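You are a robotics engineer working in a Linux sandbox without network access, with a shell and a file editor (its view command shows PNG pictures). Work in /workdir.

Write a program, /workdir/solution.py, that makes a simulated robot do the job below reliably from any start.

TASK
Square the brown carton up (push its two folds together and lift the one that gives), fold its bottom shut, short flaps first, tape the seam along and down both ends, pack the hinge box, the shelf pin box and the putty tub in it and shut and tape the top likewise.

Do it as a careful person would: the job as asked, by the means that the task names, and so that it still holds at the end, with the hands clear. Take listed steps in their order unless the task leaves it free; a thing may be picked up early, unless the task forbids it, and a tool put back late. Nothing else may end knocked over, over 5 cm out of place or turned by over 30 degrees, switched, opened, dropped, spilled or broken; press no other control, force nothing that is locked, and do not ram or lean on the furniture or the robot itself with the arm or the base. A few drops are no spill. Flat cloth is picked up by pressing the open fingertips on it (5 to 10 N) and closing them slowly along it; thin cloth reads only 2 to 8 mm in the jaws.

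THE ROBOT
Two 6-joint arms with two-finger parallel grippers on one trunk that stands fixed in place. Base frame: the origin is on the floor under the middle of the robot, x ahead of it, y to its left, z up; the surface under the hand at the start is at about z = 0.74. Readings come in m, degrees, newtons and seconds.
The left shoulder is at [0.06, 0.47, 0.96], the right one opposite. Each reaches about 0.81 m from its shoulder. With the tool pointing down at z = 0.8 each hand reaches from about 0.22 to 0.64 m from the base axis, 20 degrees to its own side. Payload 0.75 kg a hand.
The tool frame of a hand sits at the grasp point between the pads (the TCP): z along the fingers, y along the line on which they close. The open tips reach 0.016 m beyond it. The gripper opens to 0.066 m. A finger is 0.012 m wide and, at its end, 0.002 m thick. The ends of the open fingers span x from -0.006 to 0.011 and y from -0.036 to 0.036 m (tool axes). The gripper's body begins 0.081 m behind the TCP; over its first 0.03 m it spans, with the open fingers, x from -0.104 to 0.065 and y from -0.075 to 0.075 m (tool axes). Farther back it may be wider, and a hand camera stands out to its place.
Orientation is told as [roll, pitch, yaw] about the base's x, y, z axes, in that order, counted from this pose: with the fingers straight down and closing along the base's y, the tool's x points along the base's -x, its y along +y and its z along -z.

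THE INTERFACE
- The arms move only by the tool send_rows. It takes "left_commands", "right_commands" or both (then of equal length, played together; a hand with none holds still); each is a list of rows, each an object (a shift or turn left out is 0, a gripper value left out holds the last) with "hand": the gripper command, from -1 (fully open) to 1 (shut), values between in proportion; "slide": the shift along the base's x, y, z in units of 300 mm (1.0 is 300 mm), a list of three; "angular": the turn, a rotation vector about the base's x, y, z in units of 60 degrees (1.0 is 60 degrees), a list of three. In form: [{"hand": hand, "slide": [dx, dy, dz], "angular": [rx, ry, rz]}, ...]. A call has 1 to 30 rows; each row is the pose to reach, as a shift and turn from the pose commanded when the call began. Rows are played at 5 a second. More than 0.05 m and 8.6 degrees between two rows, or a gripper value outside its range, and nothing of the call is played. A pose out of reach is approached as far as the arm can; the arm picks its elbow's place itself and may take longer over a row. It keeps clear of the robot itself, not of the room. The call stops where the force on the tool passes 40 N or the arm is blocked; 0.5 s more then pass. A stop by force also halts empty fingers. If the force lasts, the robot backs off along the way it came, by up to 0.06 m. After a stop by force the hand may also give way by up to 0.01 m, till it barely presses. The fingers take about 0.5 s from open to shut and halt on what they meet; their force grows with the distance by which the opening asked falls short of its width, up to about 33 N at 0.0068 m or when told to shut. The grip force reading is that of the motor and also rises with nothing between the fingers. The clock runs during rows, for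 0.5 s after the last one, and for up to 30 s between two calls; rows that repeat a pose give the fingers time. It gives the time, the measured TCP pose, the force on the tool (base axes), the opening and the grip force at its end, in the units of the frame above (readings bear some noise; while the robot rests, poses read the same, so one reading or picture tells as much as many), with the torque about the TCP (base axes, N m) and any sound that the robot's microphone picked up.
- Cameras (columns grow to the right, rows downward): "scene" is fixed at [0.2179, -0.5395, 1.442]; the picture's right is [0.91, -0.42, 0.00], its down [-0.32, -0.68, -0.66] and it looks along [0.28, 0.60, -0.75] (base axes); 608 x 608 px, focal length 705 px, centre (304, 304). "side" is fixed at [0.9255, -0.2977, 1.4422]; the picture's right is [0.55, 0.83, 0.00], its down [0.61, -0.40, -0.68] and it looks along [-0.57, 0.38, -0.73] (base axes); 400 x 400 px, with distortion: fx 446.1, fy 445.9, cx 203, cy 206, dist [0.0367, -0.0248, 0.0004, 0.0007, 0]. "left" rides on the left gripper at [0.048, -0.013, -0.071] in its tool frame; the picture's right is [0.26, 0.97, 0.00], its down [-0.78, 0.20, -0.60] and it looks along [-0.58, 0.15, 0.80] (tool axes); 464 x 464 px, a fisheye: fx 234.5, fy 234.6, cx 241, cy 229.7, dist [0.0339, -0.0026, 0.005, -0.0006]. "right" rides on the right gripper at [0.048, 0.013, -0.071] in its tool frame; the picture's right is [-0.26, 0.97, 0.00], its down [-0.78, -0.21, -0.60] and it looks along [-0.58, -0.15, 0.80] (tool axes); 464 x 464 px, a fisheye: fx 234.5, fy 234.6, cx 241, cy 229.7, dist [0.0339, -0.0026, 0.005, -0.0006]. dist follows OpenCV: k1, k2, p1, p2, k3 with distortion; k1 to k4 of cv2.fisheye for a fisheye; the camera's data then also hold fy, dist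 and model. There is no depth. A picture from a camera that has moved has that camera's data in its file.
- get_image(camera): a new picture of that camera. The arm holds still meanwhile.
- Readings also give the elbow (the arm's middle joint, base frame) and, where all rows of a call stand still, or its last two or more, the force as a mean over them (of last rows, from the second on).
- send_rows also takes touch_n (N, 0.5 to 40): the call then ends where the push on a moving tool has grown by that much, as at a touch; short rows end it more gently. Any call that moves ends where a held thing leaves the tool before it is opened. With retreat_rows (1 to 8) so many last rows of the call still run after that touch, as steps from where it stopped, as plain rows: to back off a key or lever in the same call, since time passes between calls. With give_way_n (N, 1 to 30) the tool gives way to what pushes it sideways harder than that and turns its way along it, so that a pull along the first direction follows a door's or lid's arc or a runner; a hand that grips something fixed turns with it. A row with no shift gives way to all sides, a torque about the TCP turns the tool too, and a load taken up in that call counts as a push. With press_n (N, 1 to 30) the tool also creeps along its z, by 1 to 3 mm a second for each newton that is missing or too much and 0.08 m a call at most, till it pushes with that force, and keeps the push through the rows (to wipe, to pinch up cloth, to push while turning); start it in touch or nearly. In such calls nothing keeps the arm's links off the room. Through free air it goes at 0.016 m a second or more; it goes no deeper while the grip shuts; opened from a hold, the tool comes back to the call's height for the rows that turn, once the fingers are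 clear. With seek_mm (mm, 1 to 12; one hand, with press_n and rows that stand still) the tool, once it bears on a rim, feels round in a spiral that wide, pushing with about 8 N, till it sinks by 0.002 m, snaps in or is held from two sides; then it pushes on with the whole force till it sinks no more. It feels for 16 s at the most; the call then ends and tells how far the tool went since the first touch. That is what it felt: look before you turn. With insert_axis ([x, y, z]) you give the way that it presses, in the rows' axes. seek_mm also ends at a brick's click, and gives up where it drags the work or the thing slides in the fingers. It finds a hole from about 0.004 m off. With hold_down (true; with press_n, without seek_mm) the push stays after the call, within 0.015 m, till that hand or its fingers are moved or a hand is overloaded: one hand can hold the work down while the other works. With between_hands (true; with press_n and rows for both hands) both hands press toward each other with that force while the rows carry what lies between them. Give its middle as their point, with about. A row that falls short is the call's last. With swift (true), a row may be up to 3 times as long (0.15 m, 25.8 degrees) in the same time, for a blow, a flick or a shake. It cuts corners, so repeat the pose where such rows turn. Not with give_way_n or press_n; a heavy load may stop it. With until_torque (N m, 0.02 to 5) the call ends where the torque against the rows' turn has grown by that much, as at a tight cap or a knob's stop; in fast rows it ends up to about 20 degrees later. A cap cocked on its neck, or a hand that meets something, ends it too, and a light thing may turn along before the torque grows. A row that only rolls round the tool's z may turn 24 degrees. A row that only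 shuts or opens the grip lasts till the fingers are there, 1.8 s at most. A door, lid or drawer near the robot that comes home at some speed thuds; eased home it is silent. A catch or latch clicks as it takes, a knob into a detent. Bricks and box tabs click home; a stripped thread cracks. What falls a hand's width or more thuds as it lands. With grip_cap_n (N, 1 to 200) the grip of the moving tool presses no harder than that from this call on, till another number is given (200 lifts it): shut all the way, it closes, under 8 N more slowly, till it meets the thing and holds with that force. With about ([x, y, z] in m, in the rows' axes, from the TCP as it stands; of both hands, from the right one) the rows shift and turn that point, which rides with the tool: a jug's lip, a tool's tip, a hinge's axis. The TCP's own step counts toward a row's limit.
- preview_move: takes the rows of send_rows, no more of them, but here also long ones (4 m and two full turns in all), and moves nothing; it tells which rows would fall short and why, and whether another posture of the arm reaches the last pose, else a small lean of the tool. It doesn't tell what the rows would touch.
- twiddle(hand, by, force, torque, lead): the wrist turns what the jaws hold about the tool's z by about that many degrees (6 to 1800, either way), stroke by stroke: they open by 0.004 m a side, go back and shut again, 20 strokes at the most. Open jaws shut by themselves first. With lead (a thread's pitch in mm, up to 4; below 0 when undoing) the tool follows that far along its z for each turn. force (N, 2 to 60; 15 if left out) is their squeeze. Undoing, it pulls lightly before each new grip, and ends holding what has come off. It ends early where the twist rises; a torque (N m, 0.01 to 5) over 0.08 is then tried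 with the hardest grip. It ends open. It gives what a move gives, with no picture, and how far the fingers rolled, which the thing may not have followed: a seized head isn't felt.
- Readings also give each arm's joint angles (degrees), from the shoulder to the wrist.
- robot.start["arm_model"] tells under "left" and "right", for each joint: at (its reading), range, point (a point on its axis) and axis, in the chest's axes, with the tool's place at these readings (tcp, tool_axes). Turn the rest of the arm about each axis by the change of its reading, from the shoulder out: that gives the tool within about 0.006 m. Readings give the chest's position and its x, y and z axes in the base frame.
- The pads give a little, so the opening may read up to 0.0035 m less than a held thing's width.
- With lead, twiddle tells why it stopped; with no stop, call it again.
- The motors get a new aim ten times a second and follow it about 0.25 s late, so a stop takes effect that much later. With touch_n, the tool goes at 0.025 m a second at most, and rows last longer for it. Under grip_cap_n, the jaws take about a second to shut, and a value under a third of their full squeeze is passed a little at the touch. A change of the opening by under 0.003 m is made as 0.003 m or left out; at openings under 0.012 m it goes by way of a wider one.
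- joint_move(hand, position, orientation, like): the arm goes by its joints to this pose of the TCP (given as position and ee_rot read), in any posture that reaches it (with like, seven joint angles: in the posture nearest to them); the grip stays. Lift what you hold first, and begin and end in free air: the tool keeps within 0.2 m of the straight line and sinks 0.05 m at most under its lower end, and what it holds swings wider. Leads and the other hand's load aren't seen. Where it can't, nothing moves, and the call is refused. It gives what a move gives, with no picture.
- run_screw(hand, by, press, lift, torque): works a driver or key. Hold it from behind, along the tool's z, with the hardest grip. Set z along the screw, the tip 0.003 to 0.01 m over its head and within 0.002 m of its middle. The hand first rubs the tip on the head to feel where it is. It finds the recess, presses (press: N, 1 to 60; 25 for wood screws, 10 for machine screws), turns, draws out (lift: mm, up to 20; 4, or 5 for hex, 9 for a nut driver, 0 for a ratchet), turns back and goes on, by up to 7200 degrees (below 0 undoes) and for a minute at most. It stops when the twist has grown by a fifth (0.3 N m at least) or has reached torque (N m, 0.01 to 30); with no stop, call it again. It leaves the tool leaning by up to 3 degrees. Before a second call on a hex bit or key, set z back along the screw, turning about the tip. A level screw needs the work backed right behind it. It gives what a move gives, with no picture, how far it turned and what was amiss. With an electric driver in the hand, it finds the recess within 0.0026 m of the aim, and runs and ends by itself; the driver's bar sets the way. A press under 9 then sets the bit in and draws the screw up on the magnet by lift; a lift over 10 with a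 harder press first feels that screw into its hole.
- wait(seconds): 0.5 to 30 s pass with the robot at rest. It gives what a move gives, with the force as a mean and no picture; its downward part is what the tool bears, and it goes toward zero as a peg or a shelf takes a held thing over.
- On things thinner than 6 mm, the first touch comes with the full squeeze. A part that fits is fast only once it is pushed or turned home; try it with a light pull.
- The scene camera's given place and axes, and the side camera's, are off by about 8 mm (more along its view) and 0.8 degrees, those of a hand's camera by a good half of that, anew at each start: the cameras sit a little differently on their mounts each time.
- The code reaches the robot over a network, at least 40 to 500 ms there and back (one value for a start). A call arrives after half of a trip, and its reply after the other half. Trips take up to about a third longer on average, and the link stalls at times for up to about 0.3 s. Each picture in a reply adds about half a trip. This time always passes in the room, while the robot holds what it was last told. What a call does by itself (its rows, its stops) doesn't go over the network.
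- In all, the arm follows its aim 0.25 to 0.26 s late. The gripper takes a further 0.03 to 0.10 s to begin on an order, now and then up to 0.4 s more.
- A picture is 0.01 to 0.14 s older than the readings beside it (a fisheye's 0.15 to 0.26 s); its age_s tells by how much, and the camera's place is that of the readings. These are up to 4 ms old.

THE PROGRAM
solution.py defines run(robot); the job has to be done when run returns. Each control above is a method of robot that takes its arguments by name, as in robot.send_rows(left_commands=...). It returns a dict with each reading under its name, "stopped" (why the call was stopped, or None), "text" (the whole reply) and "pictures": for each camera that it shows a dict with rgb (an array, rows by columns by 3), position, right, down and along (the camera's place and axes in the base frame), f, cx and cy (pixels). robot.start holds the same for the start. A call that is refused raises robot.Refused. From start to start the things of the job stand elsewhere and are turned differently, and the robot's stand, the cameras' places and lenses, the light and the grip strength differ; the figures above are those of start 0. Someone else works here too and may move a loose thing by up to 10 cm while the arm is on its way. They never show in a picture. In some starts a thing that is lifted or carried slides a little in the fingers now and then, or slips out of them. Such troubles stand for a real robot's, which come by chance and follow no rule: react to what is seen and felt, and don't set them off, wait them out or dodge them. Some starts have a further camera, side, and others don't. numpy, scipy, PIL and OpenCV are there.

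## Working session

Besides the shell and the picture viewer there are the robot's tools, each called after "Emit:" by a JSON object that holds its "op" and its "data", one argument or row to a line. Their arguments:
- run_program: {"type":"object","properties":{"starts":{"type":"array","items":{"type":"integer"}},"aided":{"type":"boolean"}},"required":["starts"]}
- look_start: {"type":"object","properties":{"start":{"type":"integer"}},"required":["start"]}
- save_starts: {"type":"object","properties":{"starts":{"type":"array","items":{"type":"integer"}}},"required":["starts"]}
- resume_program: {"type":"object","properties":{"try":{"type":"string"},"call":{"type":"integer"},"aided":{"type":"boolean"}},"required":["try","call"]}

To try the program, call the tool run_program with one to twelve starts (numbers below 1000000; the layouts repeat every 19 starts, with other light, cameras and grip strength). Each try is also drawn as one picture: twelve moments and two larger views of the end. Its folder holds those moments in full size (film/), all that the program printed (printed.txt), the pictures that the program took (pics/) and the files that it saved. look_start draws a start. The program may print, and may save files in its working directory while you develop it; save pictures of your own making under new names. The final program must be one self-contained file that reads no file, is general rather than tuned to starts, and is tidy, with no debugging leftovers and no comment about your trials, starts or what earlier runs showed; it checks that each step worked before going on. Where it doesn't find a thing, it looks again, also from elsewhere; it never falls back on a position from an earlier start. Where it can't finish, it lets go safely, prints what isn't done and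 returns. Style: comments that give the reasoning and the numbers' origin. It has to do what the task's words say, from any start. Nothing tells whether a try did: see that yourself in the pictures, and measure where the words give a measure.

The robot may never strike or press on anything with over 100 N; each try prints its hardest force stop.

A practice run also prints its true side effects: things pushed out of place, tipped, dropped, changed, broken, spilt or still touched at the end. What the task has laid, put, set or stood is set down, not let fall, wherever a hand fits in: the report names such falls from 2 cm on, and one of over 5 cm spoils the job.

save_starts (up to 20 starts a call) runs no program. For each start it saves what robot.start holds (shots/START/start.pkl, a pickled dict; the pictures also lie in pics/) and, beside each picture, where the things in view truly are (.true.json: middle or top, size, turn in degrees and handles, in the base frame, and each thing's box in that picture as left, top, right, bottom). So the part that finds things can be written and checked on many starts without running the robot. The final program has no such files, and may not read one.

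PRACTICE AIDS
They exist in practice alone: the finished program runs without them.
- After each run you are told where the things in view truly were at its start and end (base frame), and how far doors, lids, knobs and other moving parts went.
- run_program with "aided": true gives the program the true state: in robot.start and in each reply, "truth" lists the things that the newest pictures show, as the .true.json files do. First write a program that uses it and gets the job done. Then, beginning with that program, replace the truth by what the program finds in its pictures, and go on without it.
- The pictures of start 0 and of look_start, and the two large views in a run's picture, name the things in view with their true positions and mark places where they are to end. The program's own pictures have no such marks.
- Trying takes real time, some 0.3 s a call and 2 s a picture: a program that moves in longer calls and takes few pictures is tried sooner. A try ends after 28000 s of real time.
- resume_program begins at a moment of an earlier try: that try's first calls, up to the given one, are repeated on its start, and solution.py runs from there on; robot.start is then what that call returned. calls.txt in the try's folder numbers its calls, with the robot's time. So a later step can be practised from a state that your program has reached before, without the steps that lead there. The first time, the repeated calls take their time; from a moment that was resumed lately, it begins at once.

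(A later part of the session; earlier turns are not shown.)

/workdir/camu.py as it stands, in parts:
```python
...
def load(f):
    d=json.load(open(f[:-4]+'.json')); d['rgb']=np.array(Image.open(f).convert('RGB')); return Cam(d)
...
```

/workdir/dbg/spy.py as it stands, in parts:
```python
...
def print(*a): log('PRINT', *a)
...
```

View /workdir/runs/071_start45/film.png

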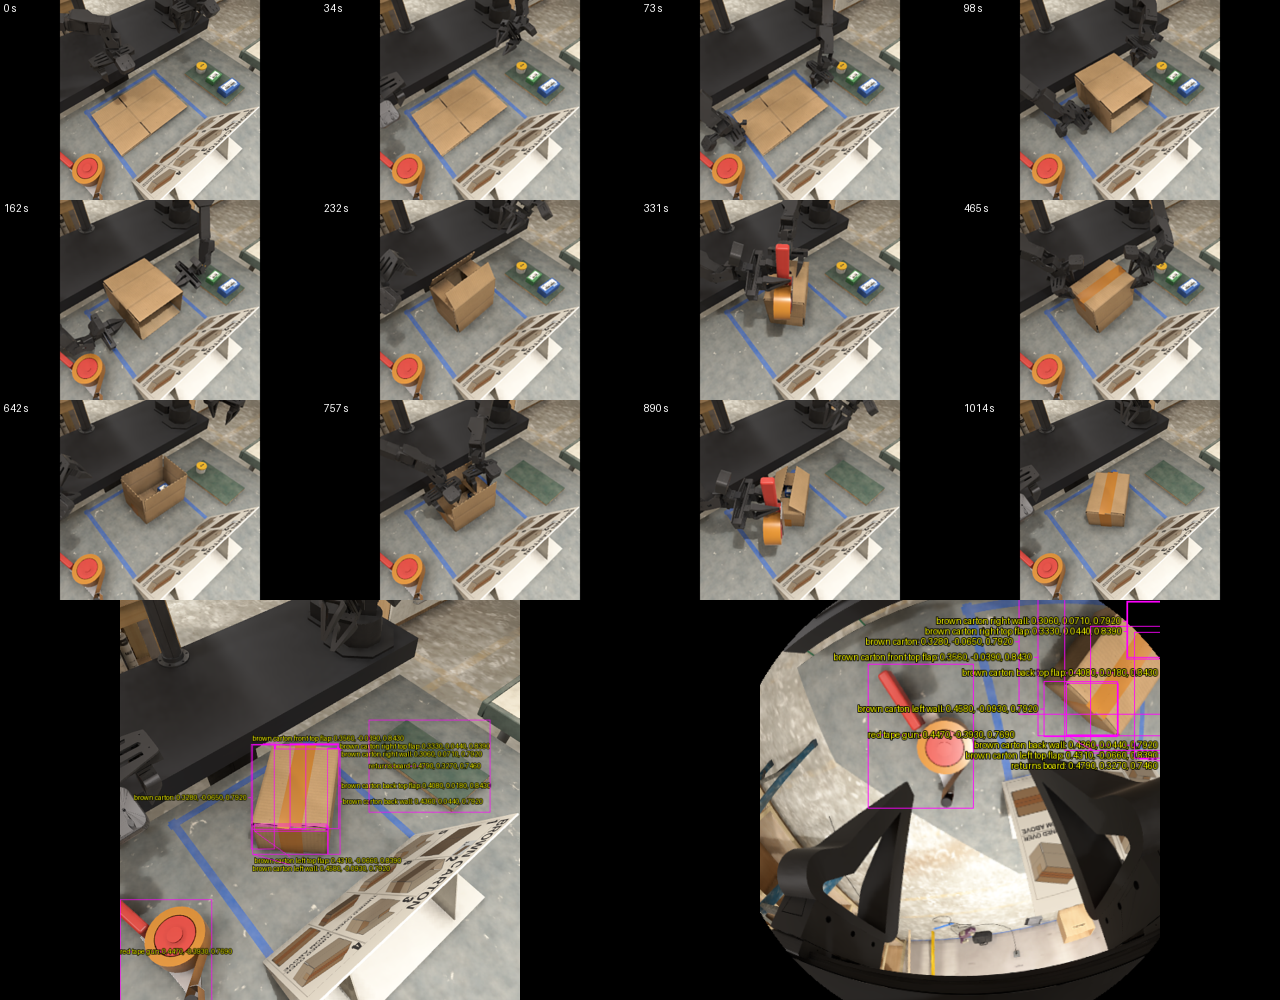

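```bash
cd /workdir; cat src/d_task* src/f_tape* src/g_pack*
```

```text
# ---------------------------------------------------------------- looking
def leaning(hand, lean, spin, pitch=0):
    """Fingers down, spun about the upright, then leant to point toward the other arm and pitched to
    point back at the robot. At a spin of 90 the camera is on the inner side, at -90 on the outer."""
    s = SIDE[hand]
    return turn(pitch * Y) @ turn(-s * lean * X) @ turn(s * spin * Z) @ DOWN


# Fingertip x, y (own side), z, then lean, spin and pitch: postures as unlike as those of the job,
# all with the marked-out work place in the part of the picture that the fingers leave free.
SURVEY = [(0.36, 0.15, 0.97, 10, 0, 0), (0.36, 0.13, 0.95, 30, 60, 0), (0.38, 0.16, 0.95, 15, -80, 0),
          (0.42, 0.20, 0.91, 55, -40, 15), (0.33, 0.20, 0.91, 60, 10, -25)]
SURE = 0.45      # the contrast from which a fit is believed: about half of its outline is then a colour edge


def survey(body):
    """Find the flat carton and, from its known size, both arms' errors."""
    for higher in 0, 0.02, 0.06, 0.1:
        views = []
        for x, y, z, *turns in SURVEY:
            poses = {hand: Pose(vec(x, SIDE[hand] * y, z + higher), leaning(hand, *turns)) for hand in HANDS}
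            # The hand that starts nearer the middle gets out of the other's way first.
            for hand in sorted(body.unsure, key=lambda hand: SIDE[hand] * body.arms[hand].pose.p[1]):
                body.jump(hand, poses[hand])
            with body.attempt():
                body.move(**poses)
            views += body.look(*HANDS)
        rough = rough_flat(views)
        if rough is None:
            continue
        errors, (x, y, yaw) = calibrate(views, rough)
        carton = Carton(x + SHORT / 2 * sin(yaw), y - SHORT / 2 * cos(yaw), yaw, True, 0, 0, 0, FLAT)
        # It fits every picture only if it lay still meanwhile.
        if min(Sight(pair, card).contrast(carton.faces(), 6) for pair in zip(views[::2], views[1::2])) > SURE:
            for hand, arm in body.arms.items():
                arm.error = errors[hand]
                arm.steer()
            return carton
    raise Unfinished("the flat carton is not to be seen")


def overlook(body, y, farther=0):
    """Both hands look at the work place from its two ends, well above the standing carton's flaps."""
    body.go(grip=OPEN, **{hand: Pose(vec(0.39, y + SIDE[hand] * (0.19 + farther), 1.07), leaning(hand, 38, 0, 6))
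                          for hand in HANDS})
    return body.look(*HANDS)


def find_carton(body, *guesses):
    """Look from both ends, and if that leaves doubt, again from wider apart."""
    for farther in 0, 0.05, 0.1:
        carton, contrast = fit_carton(overlook(body, np.clip(guesses[0].y, -0.12, 0.12), farther), guesses)
        if contrast > SURE:
            return carton
        guesses = (*guesses, carton)
    raise Unfinished("the carton is not to be made out")


def find_gun(body, fallen=False):
    """One clear picture will do, but which way up a fallen gun lies takes them all: glare may hide its hub."""
    views = []
    for *place, pitch in (0.42, -0.32, 1.04, 5), (0.42, -0.2, 1.08, 5), (0.38, -0.42, 1.08, 5), (0.5, -0.3, 1.06, -15):
        body.go(grip=OPEN, right=Pose(vec(*place), leaning("right", 3, 0, pitch)))
        views += body.look("right")
        gun, contrast = fit_lying_gun(views[-1:], [(0, 0)])
        if contrast > SURE and not fallen:
            return gun
    gun, contrast = fit_lying_gun(views, product(range(3), (0, 180)))
    if contrast > 0.35:
        return gun
    raise Unfinished("the tape gun is not to be seen")


def find_good(body, good):
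    """The blue marks on the table fit the hinge box with up to 0.6, so only a better fit ends the search early."""
    fits = []
    for x, y, spin in (0.40, 0.36, -90), (0.40, 0.32, 0), (0.42, 0.22, -60):
        body.go(grip=OPEN, left=Pose(vec(x, y, 1.03), leaning("left", 0, spin)))
        fits.append(fit_good(body.look("left"), good))
        top, contrast = max(fits, key=lambda fit: fit[1])
        if contrast > 0.65:
            break
    if contrast < SURE:
        raise Unfinished(f"the {good.name} is not to be seen")
    return top


WORK_X = 0.376      # midway between the robot's base plate and the placard


class Bench:
    """The free stretch of table between the tape gun and the goods."""

    def __init__(self, body):
        self.gun = find_gun(body)
        tops = {good: find_good(body, good) for good in GOODS}
        self.left_edge = min(top.p[1] + (good_faces(good) @ top.R[1]).min() for good, top in tops.items())

    @property
    def right_edge(self):
        return self.gun.y + ROLL_RADIUS

    @property
    def middle(self):
        """The carton's x, y, yaw for work with both hands; a level hand needs 0.25 m from there."""
        y = min(self.right_edge + 0.27, (self.right_edge + self.left_edge) / 2)
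        return vec(WORK_X, np.clip(y, -0.04, 0.09), 0)

    @property
    def for_packing(self):
        """Farther right the left arm would be at full stretch over the flaps."""
        return np.maximum(self.middle, (0, 0.02, 0))


# ---------------------------------------------------------------- squaring up
SETTING = 6      # seconds in which a held crease takes its set


class Folds:
    """Poses of the shut fingertips on the two folds of the carton while it lies on a long wall."""

    def __init__(self, carton):
        self.R = turn(carton.yaw * Z)
        self.origin = vec(carton.x, carton.y, TABLE + BOARD) - LONG / 2 * self.R[:, 1]
        self.raised = dict.fromkeys(HANDS, 0.0)      # how much too high each fingertip's height reads

    def corner(self, hand, y, z, lean, squeeze=0, down=0):
        """The tips' leading corner, 9 mm off the tool's axis, at y, z from the right fold's crease.
        A corner lets the fold turn; a finger's flat side would hold it shut."""
        R = self.R @ leaning(hand, lean, 90)
        return Pose(self.origin + self.R @ vec(0, y, z + self.raised[hand]) - 0.009 * R[:, 0], R,
                    self.R @ vec(0, -SIDE[hand] * squeeze, -down))

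    def lifter(self, angle, squeeze=0, down=0, y=0, z=0):
        """The left fold is the one that gives: it rises on an arc as wide as a short wall."""
        return self.corner("left", LONG + SHORT * cos(angle) + y, SHORT * sin(angle) + z, 17, squeeze, down)

    def anvil(self, angle, squeeze=0, down=0, y=0, z=0):
        """Its heel is on the table. It leans back as the wall rises, since the camera stands out 34 degrees."""
        lean = np.interp(angle, (55, 88), (17, 38))
        return self.corner("right", y - 0.003 * sin(angle), z + 0.011 * sin(lean) - BOARD, lean, squeeze, down)


def reach_folds(body, carton, bench):
    """Bring a fingertip to each fold. The gun may lie 2 cm from the right one, so the hands come in steeply."""
    folds, angle, lean = Folds(carton), carton.wall, np.interp(carton.wall, (20, 80), (-10, 35))

    def beside(z, down=0):
        return {"left": folds.corner("left", LONG + SHORT * cos(angle) + 0.014, SHORT * sin(angle - FLAT) + z,
                                     min(lean, 17), 0, down),
                "right": folds.corner("right", -0.011, z, lean, 0, down)}

    body.move(grip=SHUT, **beside(0.2 - 0.1 * sin(angle)))
    body.move(**beside(0.07))
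    if Sight(body.look(*HANDS), card).contrast(carton.faces(), 9) < SURE:
        raise Hindered("the carton is no longer where it was seen")
    body.move(0.05, **beside(0.01), within=0.012)
    body.settle(*HANDS)
    if angle == FLAT:
        # The folds are 7 mm high; a light touch on the table tells each tip's height better than sight.
        body.move(0.02, **beside(-BOARD - 0.002, 2))
        folds.raised = {hand: arm.pose.p[2] - arm.aim.p[2] - 0.002 for hand, arm in body.arms.items()}
    body.move(**beside(-0.001))
    # To lean, each hand needs 6 cm beside its fold; the carton is shoved away from what is nearer than that.
    y = folds.origin[1]
    folds.origin += folds.R[:, 1] * (np.clip(y, bench.right_edge + 0.06, bench.left_edge - 0.065 - LONG - SHORT) - y)
    body.move(0.04, left=folds.lifter(angle, y=0.014), right=folds.anvil(angle, y=0.005, z=0.002))
    body.move(0.02, right=[folds.anvil(angle, y=-0.002, z=0.002), folds.anvil(angle, 0, 2, -0.002)])
    body.settle("left", within=0.001)
    body.move(0.02, left=folds.lifter(angle))
    return folds


def push_open(body, carton, bench):
    """Push the two folds together, lift the left one, and bend the carton on till it springs back to square."""
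    def squeeze(angle):
        """Like a toggle, the flat carton takes 26 N at first and little once it has begun to open."""
        return np.interp(angle, (5, 8, 14, 25, 35, 45, 58), (26, 24, 18, 10, 7, 5, 4))

    folds, first = reach_folds(body, carton, bench), carton.wall
    for force in np.linspace(2, squeeze(first), 5):
        body.move(left=folds.lifter(first, force), right=folds.anvil(first, force, 1), within=0.012)
    arc = [(max(a, first), squeeze(max(a, first))) for a in (5, 8, 14, 25, 35, 45, 58)]
    for part in arc[:2], arc[2:4], arc[4:]:
        body.move(0.03, left=[folds.lifter(*a) for a in part], right=[folds.anvil(*a, z=a[0] / 2e4) for a in part],
                  within=0.014)
    # Between the tips it goes to where the right wall can swing out 0.1 m without meeting the gun.
    folds.origin, folds.R = vec(WORK_X, bench.middle[1] + 0.05 - LONG / 2, TABLE + BOARD), np.eye(3)
    body.move(0.06, left=folds.lifter(*arc[-1]), right=folds.anvil(*arc[-1], z=0.0035))
    body.move(0.04, left=[folds.lifter(a, 2, 2) for a in (73, 88)],
              right=[folds.anvil(a, 2, z=0.002) for a in (73, 88)])
    # Pinned to the table by the left hand, it is bent on by the 42 degrees that its creases spring back.
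    body.move(left=folds.lifter(90, 2, 12))
    body.move(right=[folds.corner("right", -0.06, 0.09, 38), folds.corner("right", -0.2, 0.16, 45)])
    body.move(0.06, left=[folds.lifter(a, 1, 10 if a < 115 else 5) for a in np.linspace(90, 132, 8)])
    body.pause(3 * SETTING)
    body.move(0.06, left=[folds.lifter(a, z=max(0, 100 - a) / 1000) for a in np.linspace(132, 65, 10)])


def square_up(body, carton, bench):
    square = Carton(*(bench.middle + 0.05 * Y), True, 0, 0, 0)
    carton = find_carton(body, carton)
    for _ in range(5):
        with body.attempt(*HANDS):
            push_open(body, carton._replace(wall=carton.wall if carton.wall > 6 else FLAT), bench)
        carton = find_carton(body, square, square._replace(wall=45), square._replace(wall=5), carton)
        if carton.wall > 80:
            return carton._replace(wall=90)
    raise Unfinished("the carton does not stay square")


# ---------------------------------------------------------------- shifting and turning over
def both(body, place, carton, stations, **options):
    """Both hands alike, each at its own end of the carton, so that their pushes cancel."""
    body.move(**{hand: [place(carton, hand, *station) for station in stations] for hand in HANDS}, **options)


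def on_short_wall(carton, hand, off=0, up=0, push=0):
    """Both open fingertips side by side. A lying carton is pushed low down, or it would shear."""
    s, frame, R = SIDE[hand], turn(carton.yaw * Z), leaning(hand, 24, -90)
    z = TABLE + 0.04 if carton.lying else carton.rim[2] - 0.02
    spot = vec(0, s * (END + off), z + up) + 0.002 * R[:, 0]
    return Pose(vec(carton.x, carton.y, 0) + frame @ spot, frame @ R, -s * push * frame @ Y)


def round_corner(carton, hand, off=0, up=0, push=0):
    """One open fingertip on each side of an upright edge. The left hand leans farther, to reach the far edge."""
    s, R = SIDE[hand], turn(-33 * Z) @ leaning(hand, 35 if hand == "left" else 22, -90)
    spot = s * vec(SHORT / 2 + BOARD + off - 0.033 * cos(33), END + off - 0.033 * sin(33), 0)
    return carton.pose(spot + (up - 0.02) * Z + 0.002 * R[:, 0], R, -s * push * vec(0.3, 1, 0))


def shove(body, hold, *places):
    """Loosely between both hands: a squeeze would tilt the carton onto one end, about which it would swing."""
    way = [places[0].at(place) for a, b in zip(places, places[1:]) for place in np.linspace(a[:3], b[:3], 7)]
    both(body, hold, way[0], [(0.03, 0.06), (0.014,)], grip=OPEN)
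    body.settle(*HANDS, within=0.003)
    body.move(0.06, **{hand: [hold(step, hand) for step in way] for hand in HANDS})
    both(body, hold, way[-1], [(0, 0, 4), (0,), (0.012,)], speed=0.05)
    both(body, hold, way[-1], [(0.03, 0.06)])


def clasp(spot, hand, yaw, off=0, squeeze=0, up=0, lean=80):
    """The shut fingertips end-on against a short wall: only their ends grip on card."""
    s, frame = SIDE[hand], turn(yaw * Z)
    return Pose(spot + frame @ vec(0, s * (END + off), up), frame @ leaning(hand, lean, -75), -s * squeeze * frame @ Y)


def carry(body, way, squeeze):
    """Clasp the carton between both hands and take it along a way of (point between the tips, yaw)."""
    (start, yaw), (end, _) = way[0], way[-1]
    both(body, clasp, start, [(yaw, 0.04, 0, 0.14, 45), (yaw, 0.015, 0, 0.04, 70), (yaw, 0.01)], grip=SHUT)
    body.settle(*HANDS)
    both(body, clasp, start, [(yaw,), (yaw, 0, squeeze)], speed=0.04)
    body.move(0.1, **{hand: [clasp(spot, hand, yaw, 0, squeeze) for spot, yaw in way[1:-1]] for hand in HANDS})
    both(body, clasp, end, [(0, 0, squeeze), (0,), (0, 0.008, 0, 0.002)], speed=0.03)
    both(body, clasp, end, [(0, 0.015, 0, 0.04, 70), (0, 0.04, 0, 0.1, 55)])


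def drag(body, carton, goal):
    steps = [carton.at(place) for place in np.linspace(carton[:3], goal[:3], 8)]
    carry(body, [(step.middle + 0.035 * step.R[:, 2], step.yaw) for step in steps], 6)


def shift(body, carton, bench, goal, within):
    """Move the carton over the table till it is seen that near to the goal's x, y and yaw."""
    for _ in range(9):
        off = np.abs(goal - carton[:3]) > within
        if not off.any():
            return carton
        hoped = carton.at(goal)
        with body.attempt(*HANDS):
            if carton.long >= 40 and not carton.lying:
                # With the flaps out of the way, two opposite corners guide it in every direction.
                shove(body, round_corner, carton, hoped)
            elif off[0] and np.all(np.abs(bench.middle - carton[:3])[1:] < (0.02, 10)):
                # The fingers' sides are slick, so along x it has to be dragged; only the middle has room for that.
                drag(body, carton, hoped := carton.at(bench.middle))
            else:
                hoped = carton._replace(y=bench.middle[1] if off[0] else goal[1], yaw=0)
                shove(body, on_short_wall, carton, carton._replace(yaw=0), hoped)
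        carton = carton.at(find_carton(body, hoped, carton)[:3])
    raise Unfinished("the carton does not go where the hands need it")


def tip_over(body, carton, bench):
    """A quarter turn that brings the far side up. Lifted 43 mm beyond its middle, the carton
    swivels on the fingertips and hangs that way by itself."""
    if carton.lying:
        after, rise = carton.at(bench.middle)._replace(lying=False), 0
< truncated lines 291-415 >
...) for step in np.linspace(gun[:3], place, 12)])


def roll_gun_over(body, gun):
    """A quarter turn toward its right side up, about the edge that it rests on, where there is room for it."""
    # Upside down, that edge runs at 22 degrees to the handle and 5 cm beside the fingers.
    askew, beside, past_balance = (0, 0.02, 50) if gun.rolls == 1 else (22, 0.05, 72)
    drag_gun(body, gun, (0.44, -0.28, 10 + askew))
    (p, R, _), heading = body.right.aim, turn(10 * Z)
    edge = vec(*p[:2], TABLE) - beside * heading @ Y
    tilts = [turn(angle * heading @ X) for angle in np.linspace(0, past_balance, 12)]
    body.move(0.03, right=[Pose(edge + tilt @ (p - edge), tilt @ R) for tilt in tilts])
    # The handle sinks onto the lower finger, which then swings out from under it.
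    body.grip("right", OPEN)
    body.move(0.03, right=Pose(edge + turn(90 * heading @ X) @ (p + TIP * Z - edge), heading @ DOWN))


def put_gun_back(body, bench, fallen=False):
    """Till it is seen in its place, within half of the 5 cm and 30 degrees allowed."""
    for _ in range(9):
        gun = find_gun(body, fallen)
        fallen = fallen or gun.rolls > 0
        if not gun.rolls and math.dist(gun[:2], bench.gun[:2]) < 0.025 and abs(gun.yaw - bench.gun.yaw) < 15:
            return gun
        with body.attempt():
            if abs(gun.yaw - 20) > 130:
                # Beyond the range of the hand's roll: gripped the other way round, it is turned part of the way.
                drag_gun(body, gun, (0.44, -0.32, 20 + 80 * np.sign(gun.yaw)), spin=180)
            elif gun.rolls:
                roll_gun_over(body, gun)
            else:
                drag_gun(body, gun, bench.gun[:3])
        leave_gun(body)
    raise Unfinished("the tape gun does not go back in its place")


def fetch_gun(body, bench):
    """Grip the gun for use; gives where it lay."""
    for _ in range(6):
        gun = put_gun_back(body, bench)      # someone may have moved it to where the wrist lacks the range
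        with body.attempt():
            p, R, _ = on_handle(body.right, gun)
            body.swing_wrist("right", Pose(p + 0.16 * Z, turn(10 * X) @ R), WRIST_BACK)
            return take_gun(body, gun, lambda seen: on_handle(body.right, seen))
        leave_gun(body)
    raise Unfinished("the tape gun cannot be taken up")


# ---------------------------------------------------------------- taping
FOR_TAPING = vec(WORK_X, -0.012, 44)      # turned so, the whole seam is within the right arm's reach
WALL = END + 0.0125      # the roller's axle when it bears on a short wall


def on_seam(carton, y, z, lean=0, ahead=0, down=0, twist=0):
    """The roller's axle, z above the shut flaps, with the handle leaning ahead by so much. The jaws hold only
    0.2 N m against a sideways swing; headed 4 degrees to the left, the wall's push cancels that of the tape's pull."""
    R = turn(-lean * X) @ turn(184 * Z) @ turn(90 * Y)
    wrung = R @ turn(-twist * Z)
    return carton.pose(vec(0, y, z + BOARD / 2) + (wrung - R) @ (ROLLER - HOLD), wrung, vec(0, ahead, 3 - down))


def roll(body, carton, *stations, speed=0.03):
    """Under load the roller trails by up to 0.03 m."""
    body.move(speed, right=[on_seam(carton, *station) for station in stations], within=0.04)


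def astride(carton, y, z, push=0):
    """The open left hand with a fingertip on each long flap."""
    return carton.pose(vec(0, y, z + 0.007), leaning("left", 30, -90), -push * Z)


def beside_seam(carton, z, push=0):
    """The left hand holds the carton down at its far edge, out of the gun's way."""
    return carton.pose(vec(0.06, 0.01, z + 0.009), turn(-55 * Z) @ leaning("left", 75, 0), -push * Z)


def wring(body, carton, y, z, lean):
    """Press the roller on a short wall by rolling the hand; gives the rest of that station. Tape takes from
    4 N on; 1.05 N m make 6 N. The handle pries the jaws apart, so a weak grip has to roll farther."""
    sense = -np.sign(y)
    roll(body, carton, (y, z, lean), (y, z, lean, 5 * sense))
    for twist in range(12, 33, 4):
        roll(body, carton, (y, z, lean, 5 * sense, 0, sense * twist), speed=0.05)
        if abs(body.right.twist) > 1.05:
            break
    return lean, 5 * sense, 0, sense * twist


def tape_up_first_end(body, carton):
    """Up the wall from 54 mm under the rim, round the edge, where the roller would catch, and onto the seam."""
    roll(body, carton, (-0.145, -0.054, 2), speed=0.08)
    body.settle("right", within=0.003)
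    roll(body, carton, (-WALL, 0.002, *wring(body, carton, -WALL, -0.054, 2)), speed=0.02)
    roll(body, carton, (-WALL, -0.004, 2, 3), (-0.132, -0.004, 2), (-0.132, 0.045), (-0.1, 0.045), speed=0.06)
    sight_gun(body)
    roll(body, carton, (-0.1, 0.025))
    body.settle("right", within=0.003)
    # The first stroke begins so near the edge that the roller may drop off it; the second is safe.
    for start, end in (-0.106, -0.087), (-0.093, -0.066):
        roll(body, carton, (start, 0.03), (start, 0.012), (start, 0.012, 0, 0, 7), (end, 0.012, 0, 0, 7))
    # As it bears on the flaps, the roller's height is known better than by sight.
    p, R, _ = body.right.pose
    body.right.steer(Pose(vec(*p[:2], body.right.aim.p[2]), R))


def tape_down_last_end(body, carton):
    """Leaning by 55 degrees the roller bears on the wall; raising the handle brings the blade down and cuts."""
    roll(body, carton, (0.108, 0.012, 20), (0.108, 0.025, 20), (0.135, 0.025, 55), (0.137, -0.002, 55), speed=0.05)
    body.settle("right", within=0.003)
    lean, ahead, _, twist = wring(body, carton, WALL, -0.002, 55)
    roll(body, carton, (WALL, -0.054, lean, ahead, 0, twist), speed=0.02)
    # A little higher up, or the roll would come to rest on the carton's edge first.
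    roll(body, carton, (WALL, -0.04, 32, ahead, 0, twist))
    roll(body, carton, (WALL, -0.04, 45, 0, 0, twist / 2), (0.137, -0.04, 45, 0, 0, twist / 3), speed=0.05)


def tape(body, carton):
    """One strip from the right end to the left; the left hand's 15 N keep the light carton from sliding."""
    body.right.steer(in_jaws(body.right.tips))
    body.move(0.08, right=[GUN_HANGS, on_seam(carton, -0.19, 0.03)])
    body.move(grip=OPEN, left=astride(carton, 0, 0.07))
    body.settle("left")
    if Sight([sight_gun(body)], card).contrast(carton.faces(), 15) < 0.25:
        raise Hindered("the carton is no longer where it was seen")
    body.move(0.04, left=[astride(carton, 0, 0.04), astride(carton, 0, 0.002, 14)])
    tape_up_first_end(body, carton)
    # The first few centimetres of tape already hold both flaps.
    body.move(left=[astride(carton, 0, 0.012), astride(carton, 0.03, 0.052)])
    body.move(grip=SHUT, left=beside_seam(carton, 0.04))
    body.move(0.04, left=beside_seam(carton, 0, 15))
    roll(body, carton, (-0.062, 0.012, 0, 0, 7), (0, 0.012, 10, 0, 7))
    roll(body, carton, (0.114, 0.012, 14, 0, 7))
    tape_down_last_end(body, carton)


def lift_off(body, carton):
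    """The gun rises clear of the carton and comes back over it, slowly: the arm is near full stretch."""
    for _ in range(3):
        with body.attempt():
            p, R, _ = body.right.aim
            if holds_gun(body) and (p - carton.rim) @ carton.R[:, 1] > -0.17:
                body.move(0.025, right=Pose(vec(*p[:2], carton.rim[2] + 0.075), R, 3 * Z))
                roll(body, carton, (-0.17, 0.075), speed=0.05)
            break
    p, R, _ = body.left.aim
    with body.attempt("left"):
        body.move(left=[Pose(p, R), Pose(vec(*p[:2], max(p[2], carton.rim[2] + 0.09)), R)])


def is_taped(body, carton):
    """Seen from both sides, as the hands are now, the tape is on the seam only if the flaps lie flat.
    From close by, it has to cover all of the seam and the first 5 cm of both ends."""
    if any(np.mean(on_tape(view, carton, SEAM)) < 0.6 for view in body.look(*HANDS)):
        return False
    body.go(left=carton.pose(vec(0.03, 0.2, 0.12), turn(-20 * Z) @ leaning("left", 50, 0)),
            right=carton.pose(vec(-0.04, -0.25, 0.11), turn(-15 * Z) @ leaning("right", 50, 0)))
    return all(on_tape(view, carton, LEFT_HALF * (1, SIDE[view.hand], 1)).all() for view in body.look(*HANDS))


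def seal(body, carton, bench):
    """Tape the upper flaps, and lay another strip as long as any of the seam or its ends is seen bare."""
    for _ in range(7):
        carton = shift(body, fold_shut(body, carton, bench), bench, FOR_TAPING, (0.045, 0.022, 4))
        gun = fetch_gun(body, bench)
        with body.attempt():
            body.right.steer(gun)
            body.move(0.08, right=standing_up(body.right, gun))
            tape(body, carton)
        lift_off(body, carton)
        lay_gun_down(body, bench.gun)
        fallen = not holds_gun(body)
        leave_gun(body)
        carton = find_carton(body, carton._replace(short=90, long=90), carton)
        taped = is_taped(body, carton)
        try:
            if fallen:      # the gripper needs 0.1 m of room round the handle
                carton = shift(body, carton, bench, vec(WORK_X, 0.07, 0), (0.04, 0.02, 15))
            put_gun_back(body, bench, fallen)
        except Unfinished as reason:      # only a further strip depends on this
            print("Not done: put the tape gun back, as", reason)
        if taped:
            return carton._replace(short=90, long=90)
    raise Unfinished("the tape does not cover the whole seam")


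# ---------------------------------------------------------------- packing
NO_CAP = 200      # the value of grip_cap_n that gives the hand its full grip again


def over_good(good, top, up=0):
    """Across its width at its middle, 8 mm deep, with the hand pitched as it will be in the carton."""
    yaw = -70 if good.colour is yellow else wrap(atan2(top.R[1, 0], top.R[0, 0]) + 45, 180) - 45
    R = turn(yaw * Z) @ leaning("left", 0, 0, -good.pitch)
    return Pose(top.p + (up - 0.008) * Z - 0.0035 * R[:, 0], R)


def in_carton(carton, good, z):
    """The gripper's 0.15 m rail goes in along the seam, so the hand tilts to reach toward an end. Its pitch keeps
    the bracket high. The good enters midway between the long flaps, then moves on to make room for the camera."""
    x, y = good.berth
    x -= np.interp(z, (0.035, 0.075), (0, 0.016))
    return carton.pose(vec(x, y, z), leaning("left", -280 * y, 0, -good.pitch))


def holds(body, good):
    """A box that has tumbled is held across its height."""
    return any(abs(body.left.width - size) < 0.006 for size in good.size[1:])


def pick_up(body, good, far):
    body.move(left=[over_good(good, far, 0.2), over_good(good, far, 0.06)])
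    top, contrast = fit_good(body.look("left"), good)
    if contrast < SURE or np.linalg.norm(top.p - far.p) > 0.035:
        raise Hindered(f"the {good.name} is no longer where it was seen")
    body.move(0.06, left=over_good(good, top, 0.02))
    body.settle("left")
    body.move(0.04, left=over_good(good, top), within=0.007)
    body.settle("left", within=0.002)
    body.grip("left", SHUT, grip_cap_n=14)      # light card and thin plastic
    off_centre = Sight(body.look("left"), good.colour).offset(top.p + good_faces(good) @ top.R.T)
    if not holds(body, good) or off_centre > 0.014:
        body.grip("left", OPEN)
        raise Hindered(f"the jaws missed the {good.name}")
    body.move(0.12, left=over_good(good, top, 0.2))


def put_in(body, carton, good):
    """The bracket comes to rest on the far flap with the good about a centimetre over the floor."""
    body.move(0.12, left=in_carton(carton, good, 0.13))
    body.settle("left")
    body.move(0.06, left=[in_carton(carton, good, z) for z in (0.075, 0.035, 0.13 * abs(good.berth[1]) - 0.072)])
    if not holds(body, good):
        raise Hindered(f"the {good.name} has slipped out")
    with suppress(Hindered):      # resting on the flap, the hand may be reported as short of its pose
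        body.grip("left", opening(good.size[1] + 0.01), grip_cap_n=NO_CAP)
    body.move(0.08, left=[in_carton(carton, good, z) for z in (0.035, 0.13)])


def set_back(body, good, top):
    """Empty the hand without letting anything fall."""
    if holds(body, good):
        body.go(left=over_good(good, top, 0.2))
        with body.attempt():
            body.move(0.06, left=over_good(good, top, 0.005))
    body.grip("left", OPEN, grip_cap_n=NO_CAP)
    body.withdraw("left")


def lies_inside(body, carton, good):
    """Seen from above, even the smallest good shows over 300 px of its colour on the carton's floor."""
    body.go(left=carton.pose(vec(0.01, 0.02, 0.12), leaning("left", 22, 0, 10)))
    # Each pixel is brightened, as it is shady in there.
    sight = Sight(body.look("left"), lambda rgb: good.colour(rgb / rgb.max(2, keepdims=True).clip(0.2)))
    mask, = sight.masks(carton.rim + block(vec(-0.07, -0.105, -0.1), vec(0.07, 0.105, -0.04)) @ carton.R.T)
    return np.sum(cv2.erode(sight.votes[0], None)[mask > 0] > 0.5) > 100


def pack(body, carton, bench, good):
    for _ in range(6):
        carton = shift(body, carton, bench, bench.for_packing, (0.03, 0.035, 13))
        body.go(right=Pose(vec(0.39, carton.y - 0.26, 1.07), leaning("right", 42, 0, 6)))      # it watches the carton
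        top = find_good(body, good)
        with body.attempt("left"):
            pick_up(body, good, top)
            views = body.look("right")
            if Sight(views, card).offset(carton.faces()) > 0.012:      # someone has moved it
                carton, _ = fit_carton(views, [carton])
            put_in(body, carton, good)
            return find_carton(body, carton)
        set_back(body, good, top)
        packed = lies_inside(body, carton, good)      # it may have slipped out over the carton
        carton = find_carton(body, carton)
        if packed:
            return carton
    raise Unfinished(f"the {good.name} is not in the carton")


# ---------------------------------------------------------------- the job
def run(robot):
    body = Body(robot)
    to_do = ["square the carton up", "fold the bottom shut", "tape the bottom",
             *(f"pack the {good.name}" for good in GOODS), "fold the top shut", "tape the top"]
    try:
        for _ in job(body):
            print("Done:", to_do.pop(0))
    except (Unfinished, Hindered) as reason:
        print(f"Gave up, as {reason}. Not done:", "; ".join(to_do))
    body.right.steer()
    body.withdraw(*HANDS)


def job(body):
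    """Yields after each of the task's steps."""
    carton, bench = survey(body), Bench(body)
    carton = square_up(body, carton, bench)
    yield
    carton = tip_over(body, carton, bench)
    carton = fold_shut(body, carton, bench)
    yield
    carton = seal(body, carton, bench)
    yield
    for _ in range(2):
        carton = tip_over(body, carton, bench)
    for good in GOODS:
        carton = pack(body, carton, bench, good)
        yield
    carton = fold_shut(body, carton, bench)
    yield
    seal(body, carton, bench)
    yield
```

```bash
cd /workdir; tail -30 runs/071_start45/calls.txt | cut -c1-200; cat runs/071_start45/pics/533_left.json; python - <<'E'
import cv2,glob,numpy as np
ims=[]
for s in range(40,50):
    f=sorted(glob.glob(f'runs/071_start{s}/film/*.png'))[-1]
    i=cv2.imread(f); print(s,f,i.shape)
    i=cv2.resize(i,(380,380),interpolation=cv2.INTER_AREA); cv2.putText(i,str(s),(5,25),0,.9,(0,0,255),2); ims.append(i)
cv2.imwrite('v/a.png',np.vstack([np.hstack(ims[:5]),np.hstack(ims[5:])]))
E
```

```text
456 947.9 s send_rows
457 949.2 s send_rows
458 951.0 s send_rows
459 954.4 s send_rows
460 956.2 s send_rows
461 958.0 s send_rows
462 963.1 s send_rows
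463 970.1 s send_rows
464 972.1 s send_rows
465 978.9 s send_rows
466 985.5 s send_rows
467 986.6 s send_rows
468 989.9 s send_rows
469 994.3 s joint_move
470 996.7 s send_rows
471 998.0 s wait
472 998.3 s get_image
473 998.7 s get_image
474 1000.7 s wait
475 1000.9 s get_image
476 1001.3 s get_image
477 1003.6 s send_rows
478 1004.9 s wait
479 1005.2 s get_image
480 1005.5 s get_image
481 1008.7 s send_rows
482 1010.0 s wait
483 1010.3 s get_image
484 1012.6 s send_rows
485 1014.2 s send_rows
{"position": [0.194, 0.1923, 1.037], "right": [-0.4451, 0.5131, -0.734], "down": [0.5098, 0.8189, 0.2634], "along": [0.7362, -0.2569, -0.626], "f": 234.5, "cx": 241.0, "cy": 229.7, "fy": 234.6, "dist": [0.0339, -0.0026, 0.005, -0.0006], "model": "fisheye", "age_s": 0.188}40 runs/071_start40/film/11_882s.png (400, 640, 3)
41 runs/071_start41/film/11_842s.png (400, 640, 3)
42 runs/071_start42/film/11_830s.png (400, 640, 3)
43 runs/071_start43/film/11_814s.png (400, 640, 3)
44 runs/071_start44/film/11_840s.png (400, 640, 3)
45 runs/071_start45/film/11_1014s.png (400, 640, 3)
46 runs/071_start46/film/11_871s.png (400, 640, 3)
47 runs/071_start47/film/11_893s.png (400, 640, 3)
48 runs/071_start48/film/11_1064s.png (400, 640, 3)
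49 runs/071_start49/film/11_828s.png (400, 640, 3)
```

View /workdir/v/a.png

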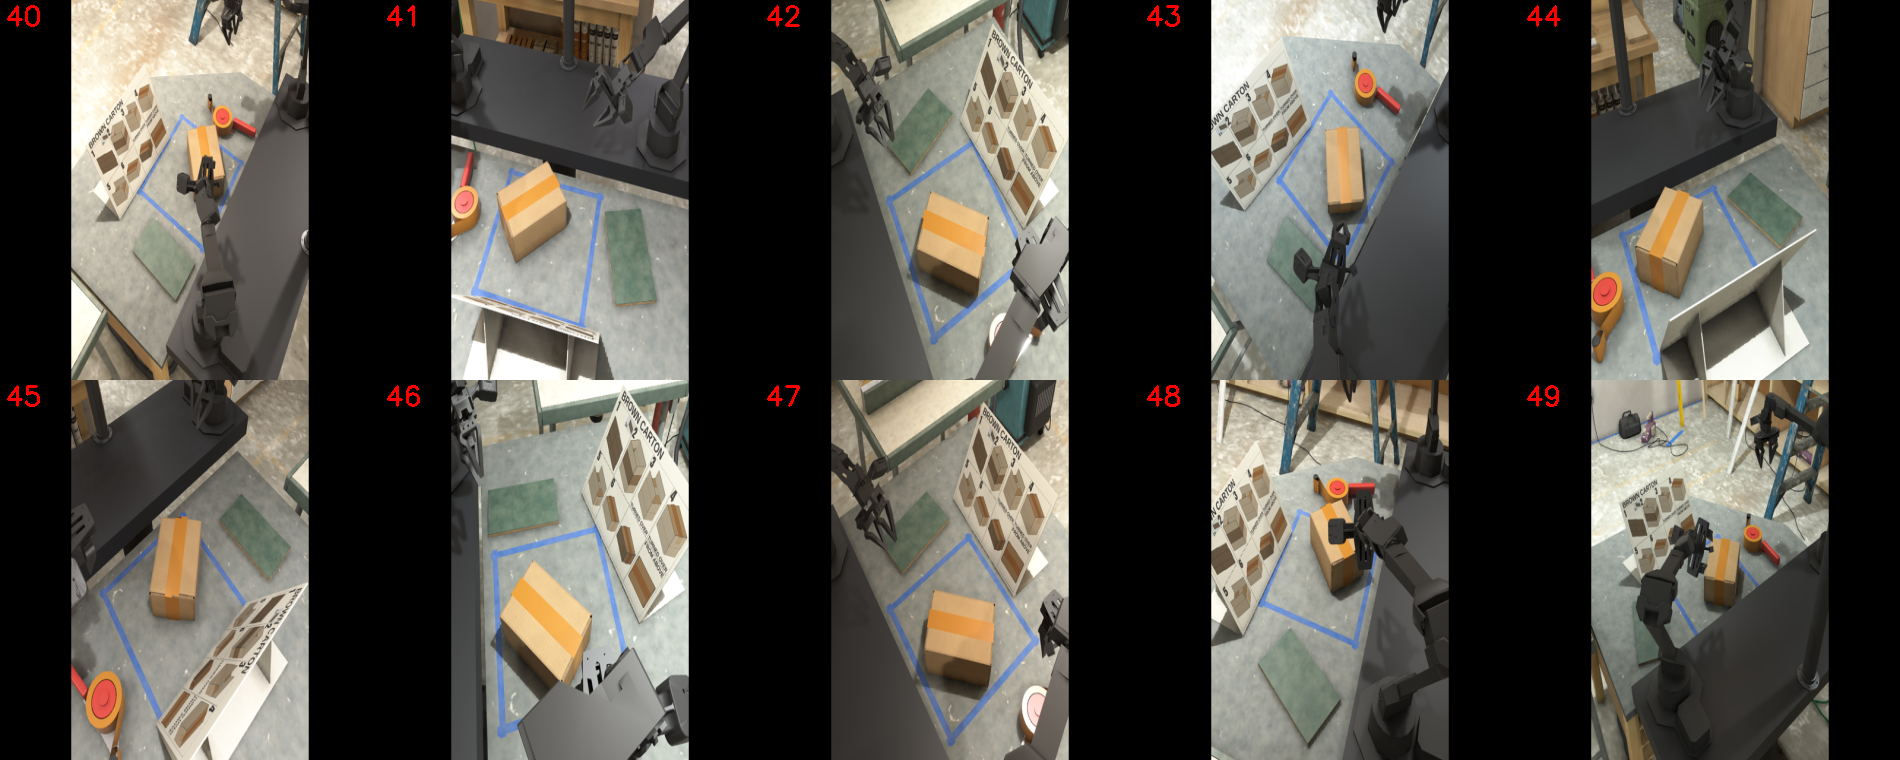

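```bash
cd /workdir; python - <<'E'
import cv2,glob,json,numpy as np
def rect(f,target,fov=300,n=320):
    c=json.load(open(f[:-4]+'.json')); i=cv2.imread(f)
    p=np.array(c['position']); a=np.array(target)-p; a/=np.linalg.norm(a); r=np.cross(a,[0,0,1.]); r/=np.linalg.norm(r); d=np.cross(a,r)
    u,v=np.meshgrid(np.arange(n)-n/2,np.arange(n)-n/2); D=a+u[...,None]*r/fov+v[...,None]*d/fov
    C=D@np.array([c['right'],c['down'],c['along']]).T; rr=np.hypot(C[...,0],C[...,1]); t=np.arctan2(rr,C[...,2]); k=c['dist']
    td=t*(1+k[0]*t**2+k[1]*t**4+k[2]*t**6+k[3]*t**8)
    return cv2.remap(i,np.float32(c['f']*td*C[...,0]/rr+c['cx']),np.float32(c['fy']*td*C[...,1]/rr+c['cy']),cv2.INTER_CUBIC)
rows=[[],[],[],[]]
for k,s in enumerate(range(40,50)):
    F=sorted(glob.glob(f'runs/071_start{s}/pics/*.png'),key=lambda f:int(f.split('/')[-1].split('_')[0]))
    L=[i for i,f in enumerate(F) if 'left' in f][-1]
    close=[f.split('/')[-1] for f in F if 'left' in f and json.load(open(f[:-4]+'.json'))['position'][0]<0.25 and json.load(open(f[:-4]+'.json'))['along'][0]>.6]
    print(s,F[L],F[L+1],close)
    for j in 0,1:
        i=rect(F[L+j],(0.376,-0.012,0.8),370); cv2.putText(i,f'{s} {"LR"[j]}',(5,25),0,.8,(0,0,255),2); rows[2*(k//5)+j].append(i)
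cv2.imwrite('v/a.png',np.vstack([np.hstack(r) for r in rows]))
E
```

```text
40 runs/071_start40/pics/491_left.png runs/071_start40/pics/492_right.png ['237_left.png', '491_left.png']
41 runs/071_start41/pics/493_left.png runs/071_start41/pics/494_right.png ['245_left.png', '493_left.png']
42 runs/071_start42/pics/470_left.png runs/071_start42/pics/471_right.png ['231_left.png', '470_left.png']
43 runs/071_start43/pics/491_left.png runs/071_start43/pics/492_right.png ['242_left.png', '491_left.png']
44 runs/071_start44/pics/464_left.png runs/071_start44/pics/465_right.png ['234_left.png', '464_left.png']
45 runs/071_start45/pics/533_left.png runs/071_start45/pics/534_right.png ['235_left.png', '533_left.png']
46 runs/071_start46/pics/459_left.png runs/071_start46/pics/460_right.png ['233_left.png', '459_left.png']
47 runs/071_start47/pics/471_left.png runs/071_start47/pics/472_right.png ['233_left.png', '471_left.png']
48 runs/071_start48/pics/573_left.png runs/071_start48/pics/574_right.png ['248_left.png', '493_left.png', '573_left.png']
49 runs/071_start49/pics/480_left.png runs/071_start49/pics/481_right.png ['241_left.png', '480_left.png']
```

View /workdir/v/a.png

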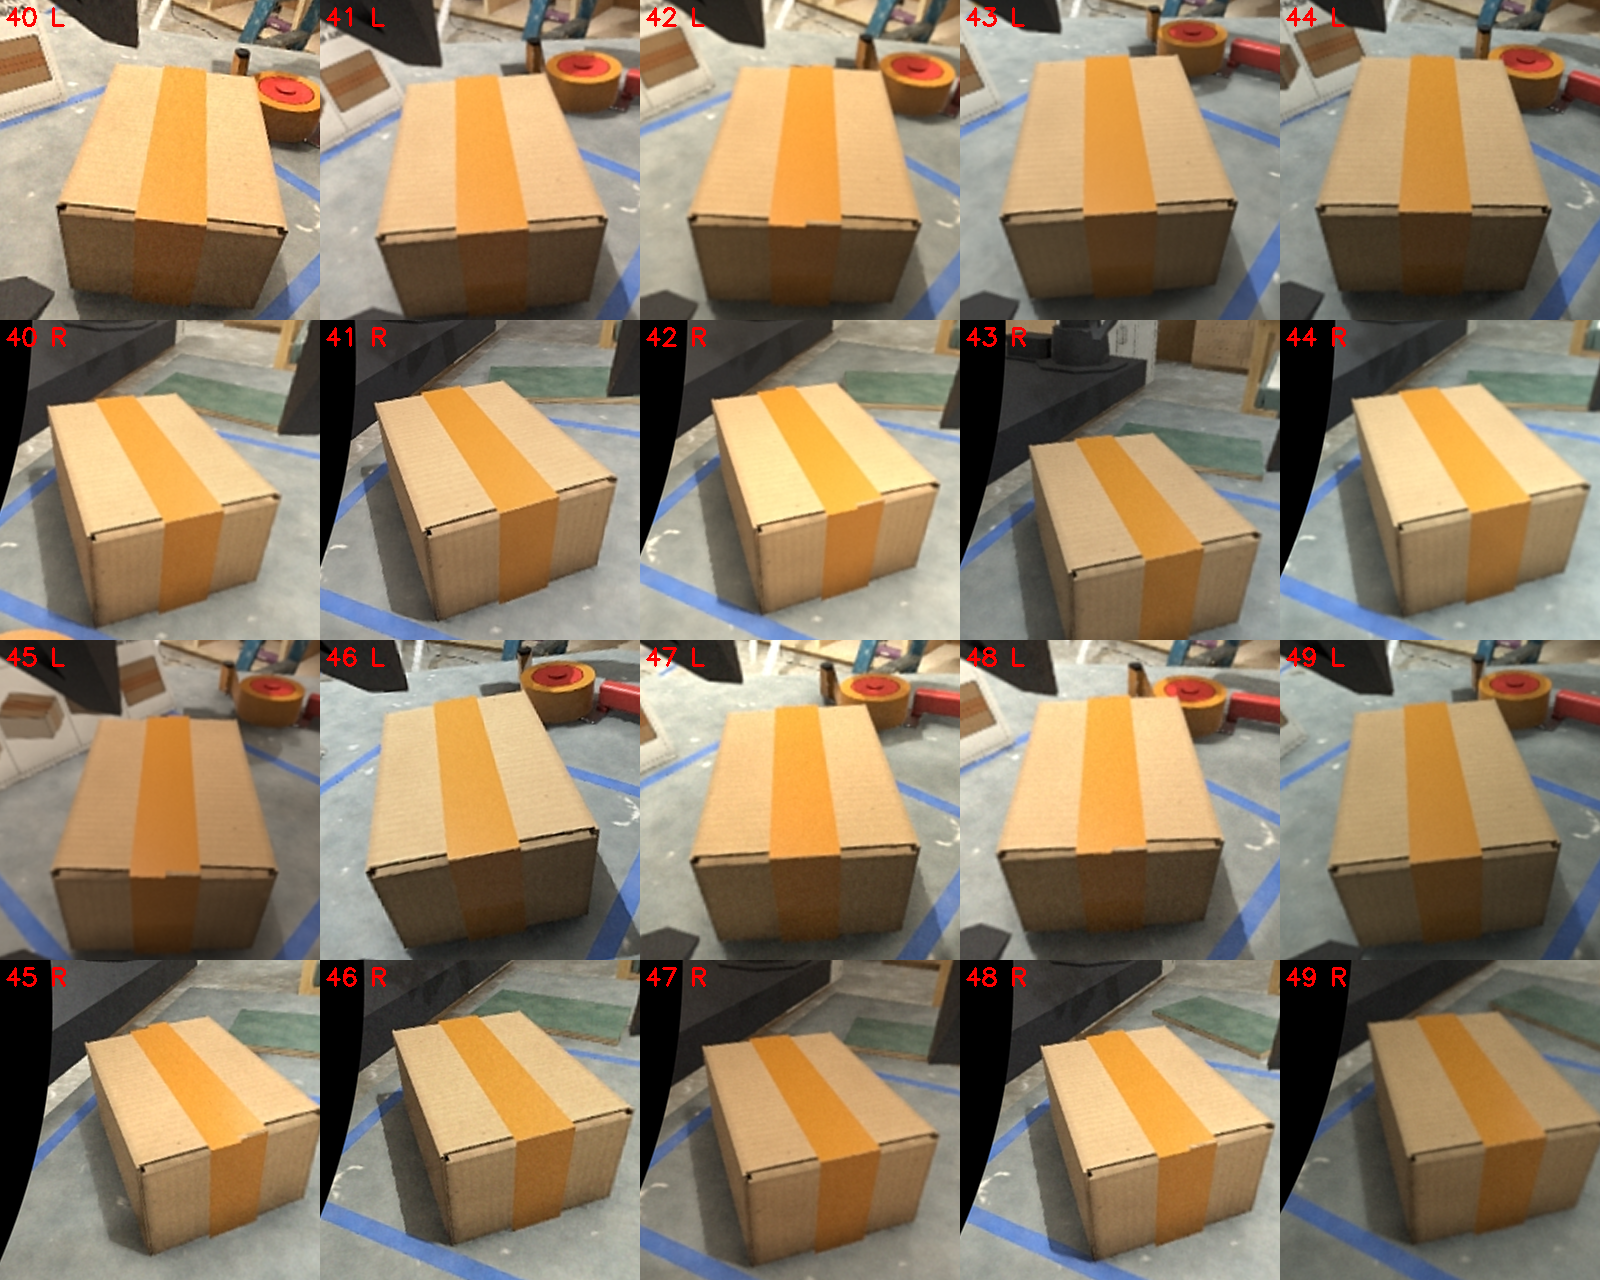

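```bash
cd /workdir; cat > chk.py <<'E'
import cv2,glob,json,numpy as np,sys
def rect(f,target,fov=300,n=320):
    c=json.load(open(f[:-4]+'.json')); i=cv2.imread(f)
    p=np.array(c['position']); a=np.array(target)-p; a/=np.linalg.norm(a); r=np.cross(a,[0,0,1.]); r/=np.linalg.norm(r); d=np.cross(a,r)
    u,v=np.meshgrid(np.arange(n)-n/2,np.arange(n)-n/2); D=a+u[...,None]*r/fov+v[...,None]*d/fov
    C=D@np.array([c['right'],c['down'],c['along']]).T; rr=np.hypot(C[...,0],C[...,1])+1e-9; t=np.arctan2(rr,C[...,2]); k=c['dist']
    td=t*(1+k[0]*t**2+k[1]*t**4+k[2]*t**6+k[3]*t**8)
    return cv2.remap(i,np.float32(c['f']*td*C[...,0]/rr+c['cx']),np.float32(c['fy']*td*C[...,1]/rr+c['cy']),cv2.INTER_CUBIC)
def J(f): return json.load(open(f[:-4]+'.json'))
def files(D): return sorted(glob.glob(D+'/pics/*.png'),key=lambda f:int(f.split('/')[-1].split('_')[0]))
def closes(F): return [i for i,f in enumerate(F) if 'left' in f and J(f)['position'][0]<0.25 and J(f)['along'][0]>.6]
def lab(i,t): cv2.putText(i,t,(5,20),0,.6,(0,0,255),2); return i
def tile(ims,cols,f):
    ims=list(ims)+[ims[0]*0]*(-len(ims)%cols); cv2.imwrite(f,np.vstack([np.hstack(ims[i:i+cols]) for i in range(0,len(ims),cols)]))
E
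python - <<'E'
from chk import *
ims=[]
for s in range(40,50):
    F=files(f'runs/071_start{s}')
    for n,L in enumerate(closes(F)[:-1]):
        for j in 0,1: ims.append(lab(rect(F[L+j],(0.376,-0.012,0.84 if n==0 else .8),250,240),f'{s} {"LR"[j]} {"bottom" if n==0 else "top 1st"}'))
tile(ims,6,'v/a.png')
F=files('runs/071_start45')
for f in F:
    if 240<int(f.split('/')[-1].split('_')[0])<450: print(f[-14:],J(f)['position'],end='; ')
E
```

```text
s/247_left.png [0.3503, 0.1962, 1.1462]; /248_right.png [0.3522, -0.2756, 1.1549]; s/256_left.png [0.3496, 0.1956, 1.1461]; /257_right.png [0.3522, -0.2764, 1.1546]; s/266_left.png [0.3477, 0.1966, 1.1473]; /267_right.png [0.3524, -0.2767, 1.1536]; s/278_left.png [0.349, 0.1975, 1.147]; /279_right.png [0.3514, -0.2783, 1.1535]; s/286_left.png [0.3475, 0.2562, 1.1489]; /287_right.png [0.3528, -0.2164, 1.154]; s/292_left.png [0.3861, 0.4111, 1.1208]; s/295_left.png [0.5513, 0.3976, 0.9103]; s/302_left.png [0.5489, 0.3931, 0.848]; /305_right.png [0.3491, -0.2906, 1.1507]; s/314_left.png [0.3469, 0.2587, 1.1474]; /315_right.png [0.3535, -0.2149, 1.1543]; s/319_left.png [0.3858, 0.4115, 1.1205]; s/322_left.png [0.4564, 0.3921, 0.8917]; s/332_left.png [0.4493, 0.3902, 0.8405]; /335_right.png [0.3489, -0.2913, 1.1524]; s/345_left.png [0.3477, 0.2592, 1.1475]; /346_right.png [0.3527, -0.2137, 1.1545]; s/351_left.png [0.3864, 0.4112, 1.1195]; s/354_left.png [0.3506, 0.387, 0.9123]; s/361_left.png [0.3507, 0.381, 0.85]; s/368_left.png [0.3553, 0.0624, 1.0553]; s/372_left.png [0.3498, 0.2565, 1.1515]; /373_right.png [0.3507, -0.2152, 1.1595]; s/377_left.png [0.3889, 0.4112, 1.1244]; s/380_left.png [0.344, 0.3783, 0.9158]; s/387_left.png [0.344, 0.3768, 0.8515]; /390_right.png [0.3494, -0.2903, 1.1575]; s/402_left.png [0.35, 0.2548, 1.1534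]; /403_right.png [0.3525, -0.2148, 1.1607]; s/411_left.png [0.351, 0.1933, 1.1513]; /412_right.png [0.3517, -0.2754, 1.1599]; s/422_left.png [0.3499, 0.1971, 1.1533]; /423_right.png [0.3507, -0.2726, 1.1597]; s/438_left.png [0.3511, 0.1983, 1.1507]; /439_right.png [0.3512, -0.2704, 1.159]; 
```

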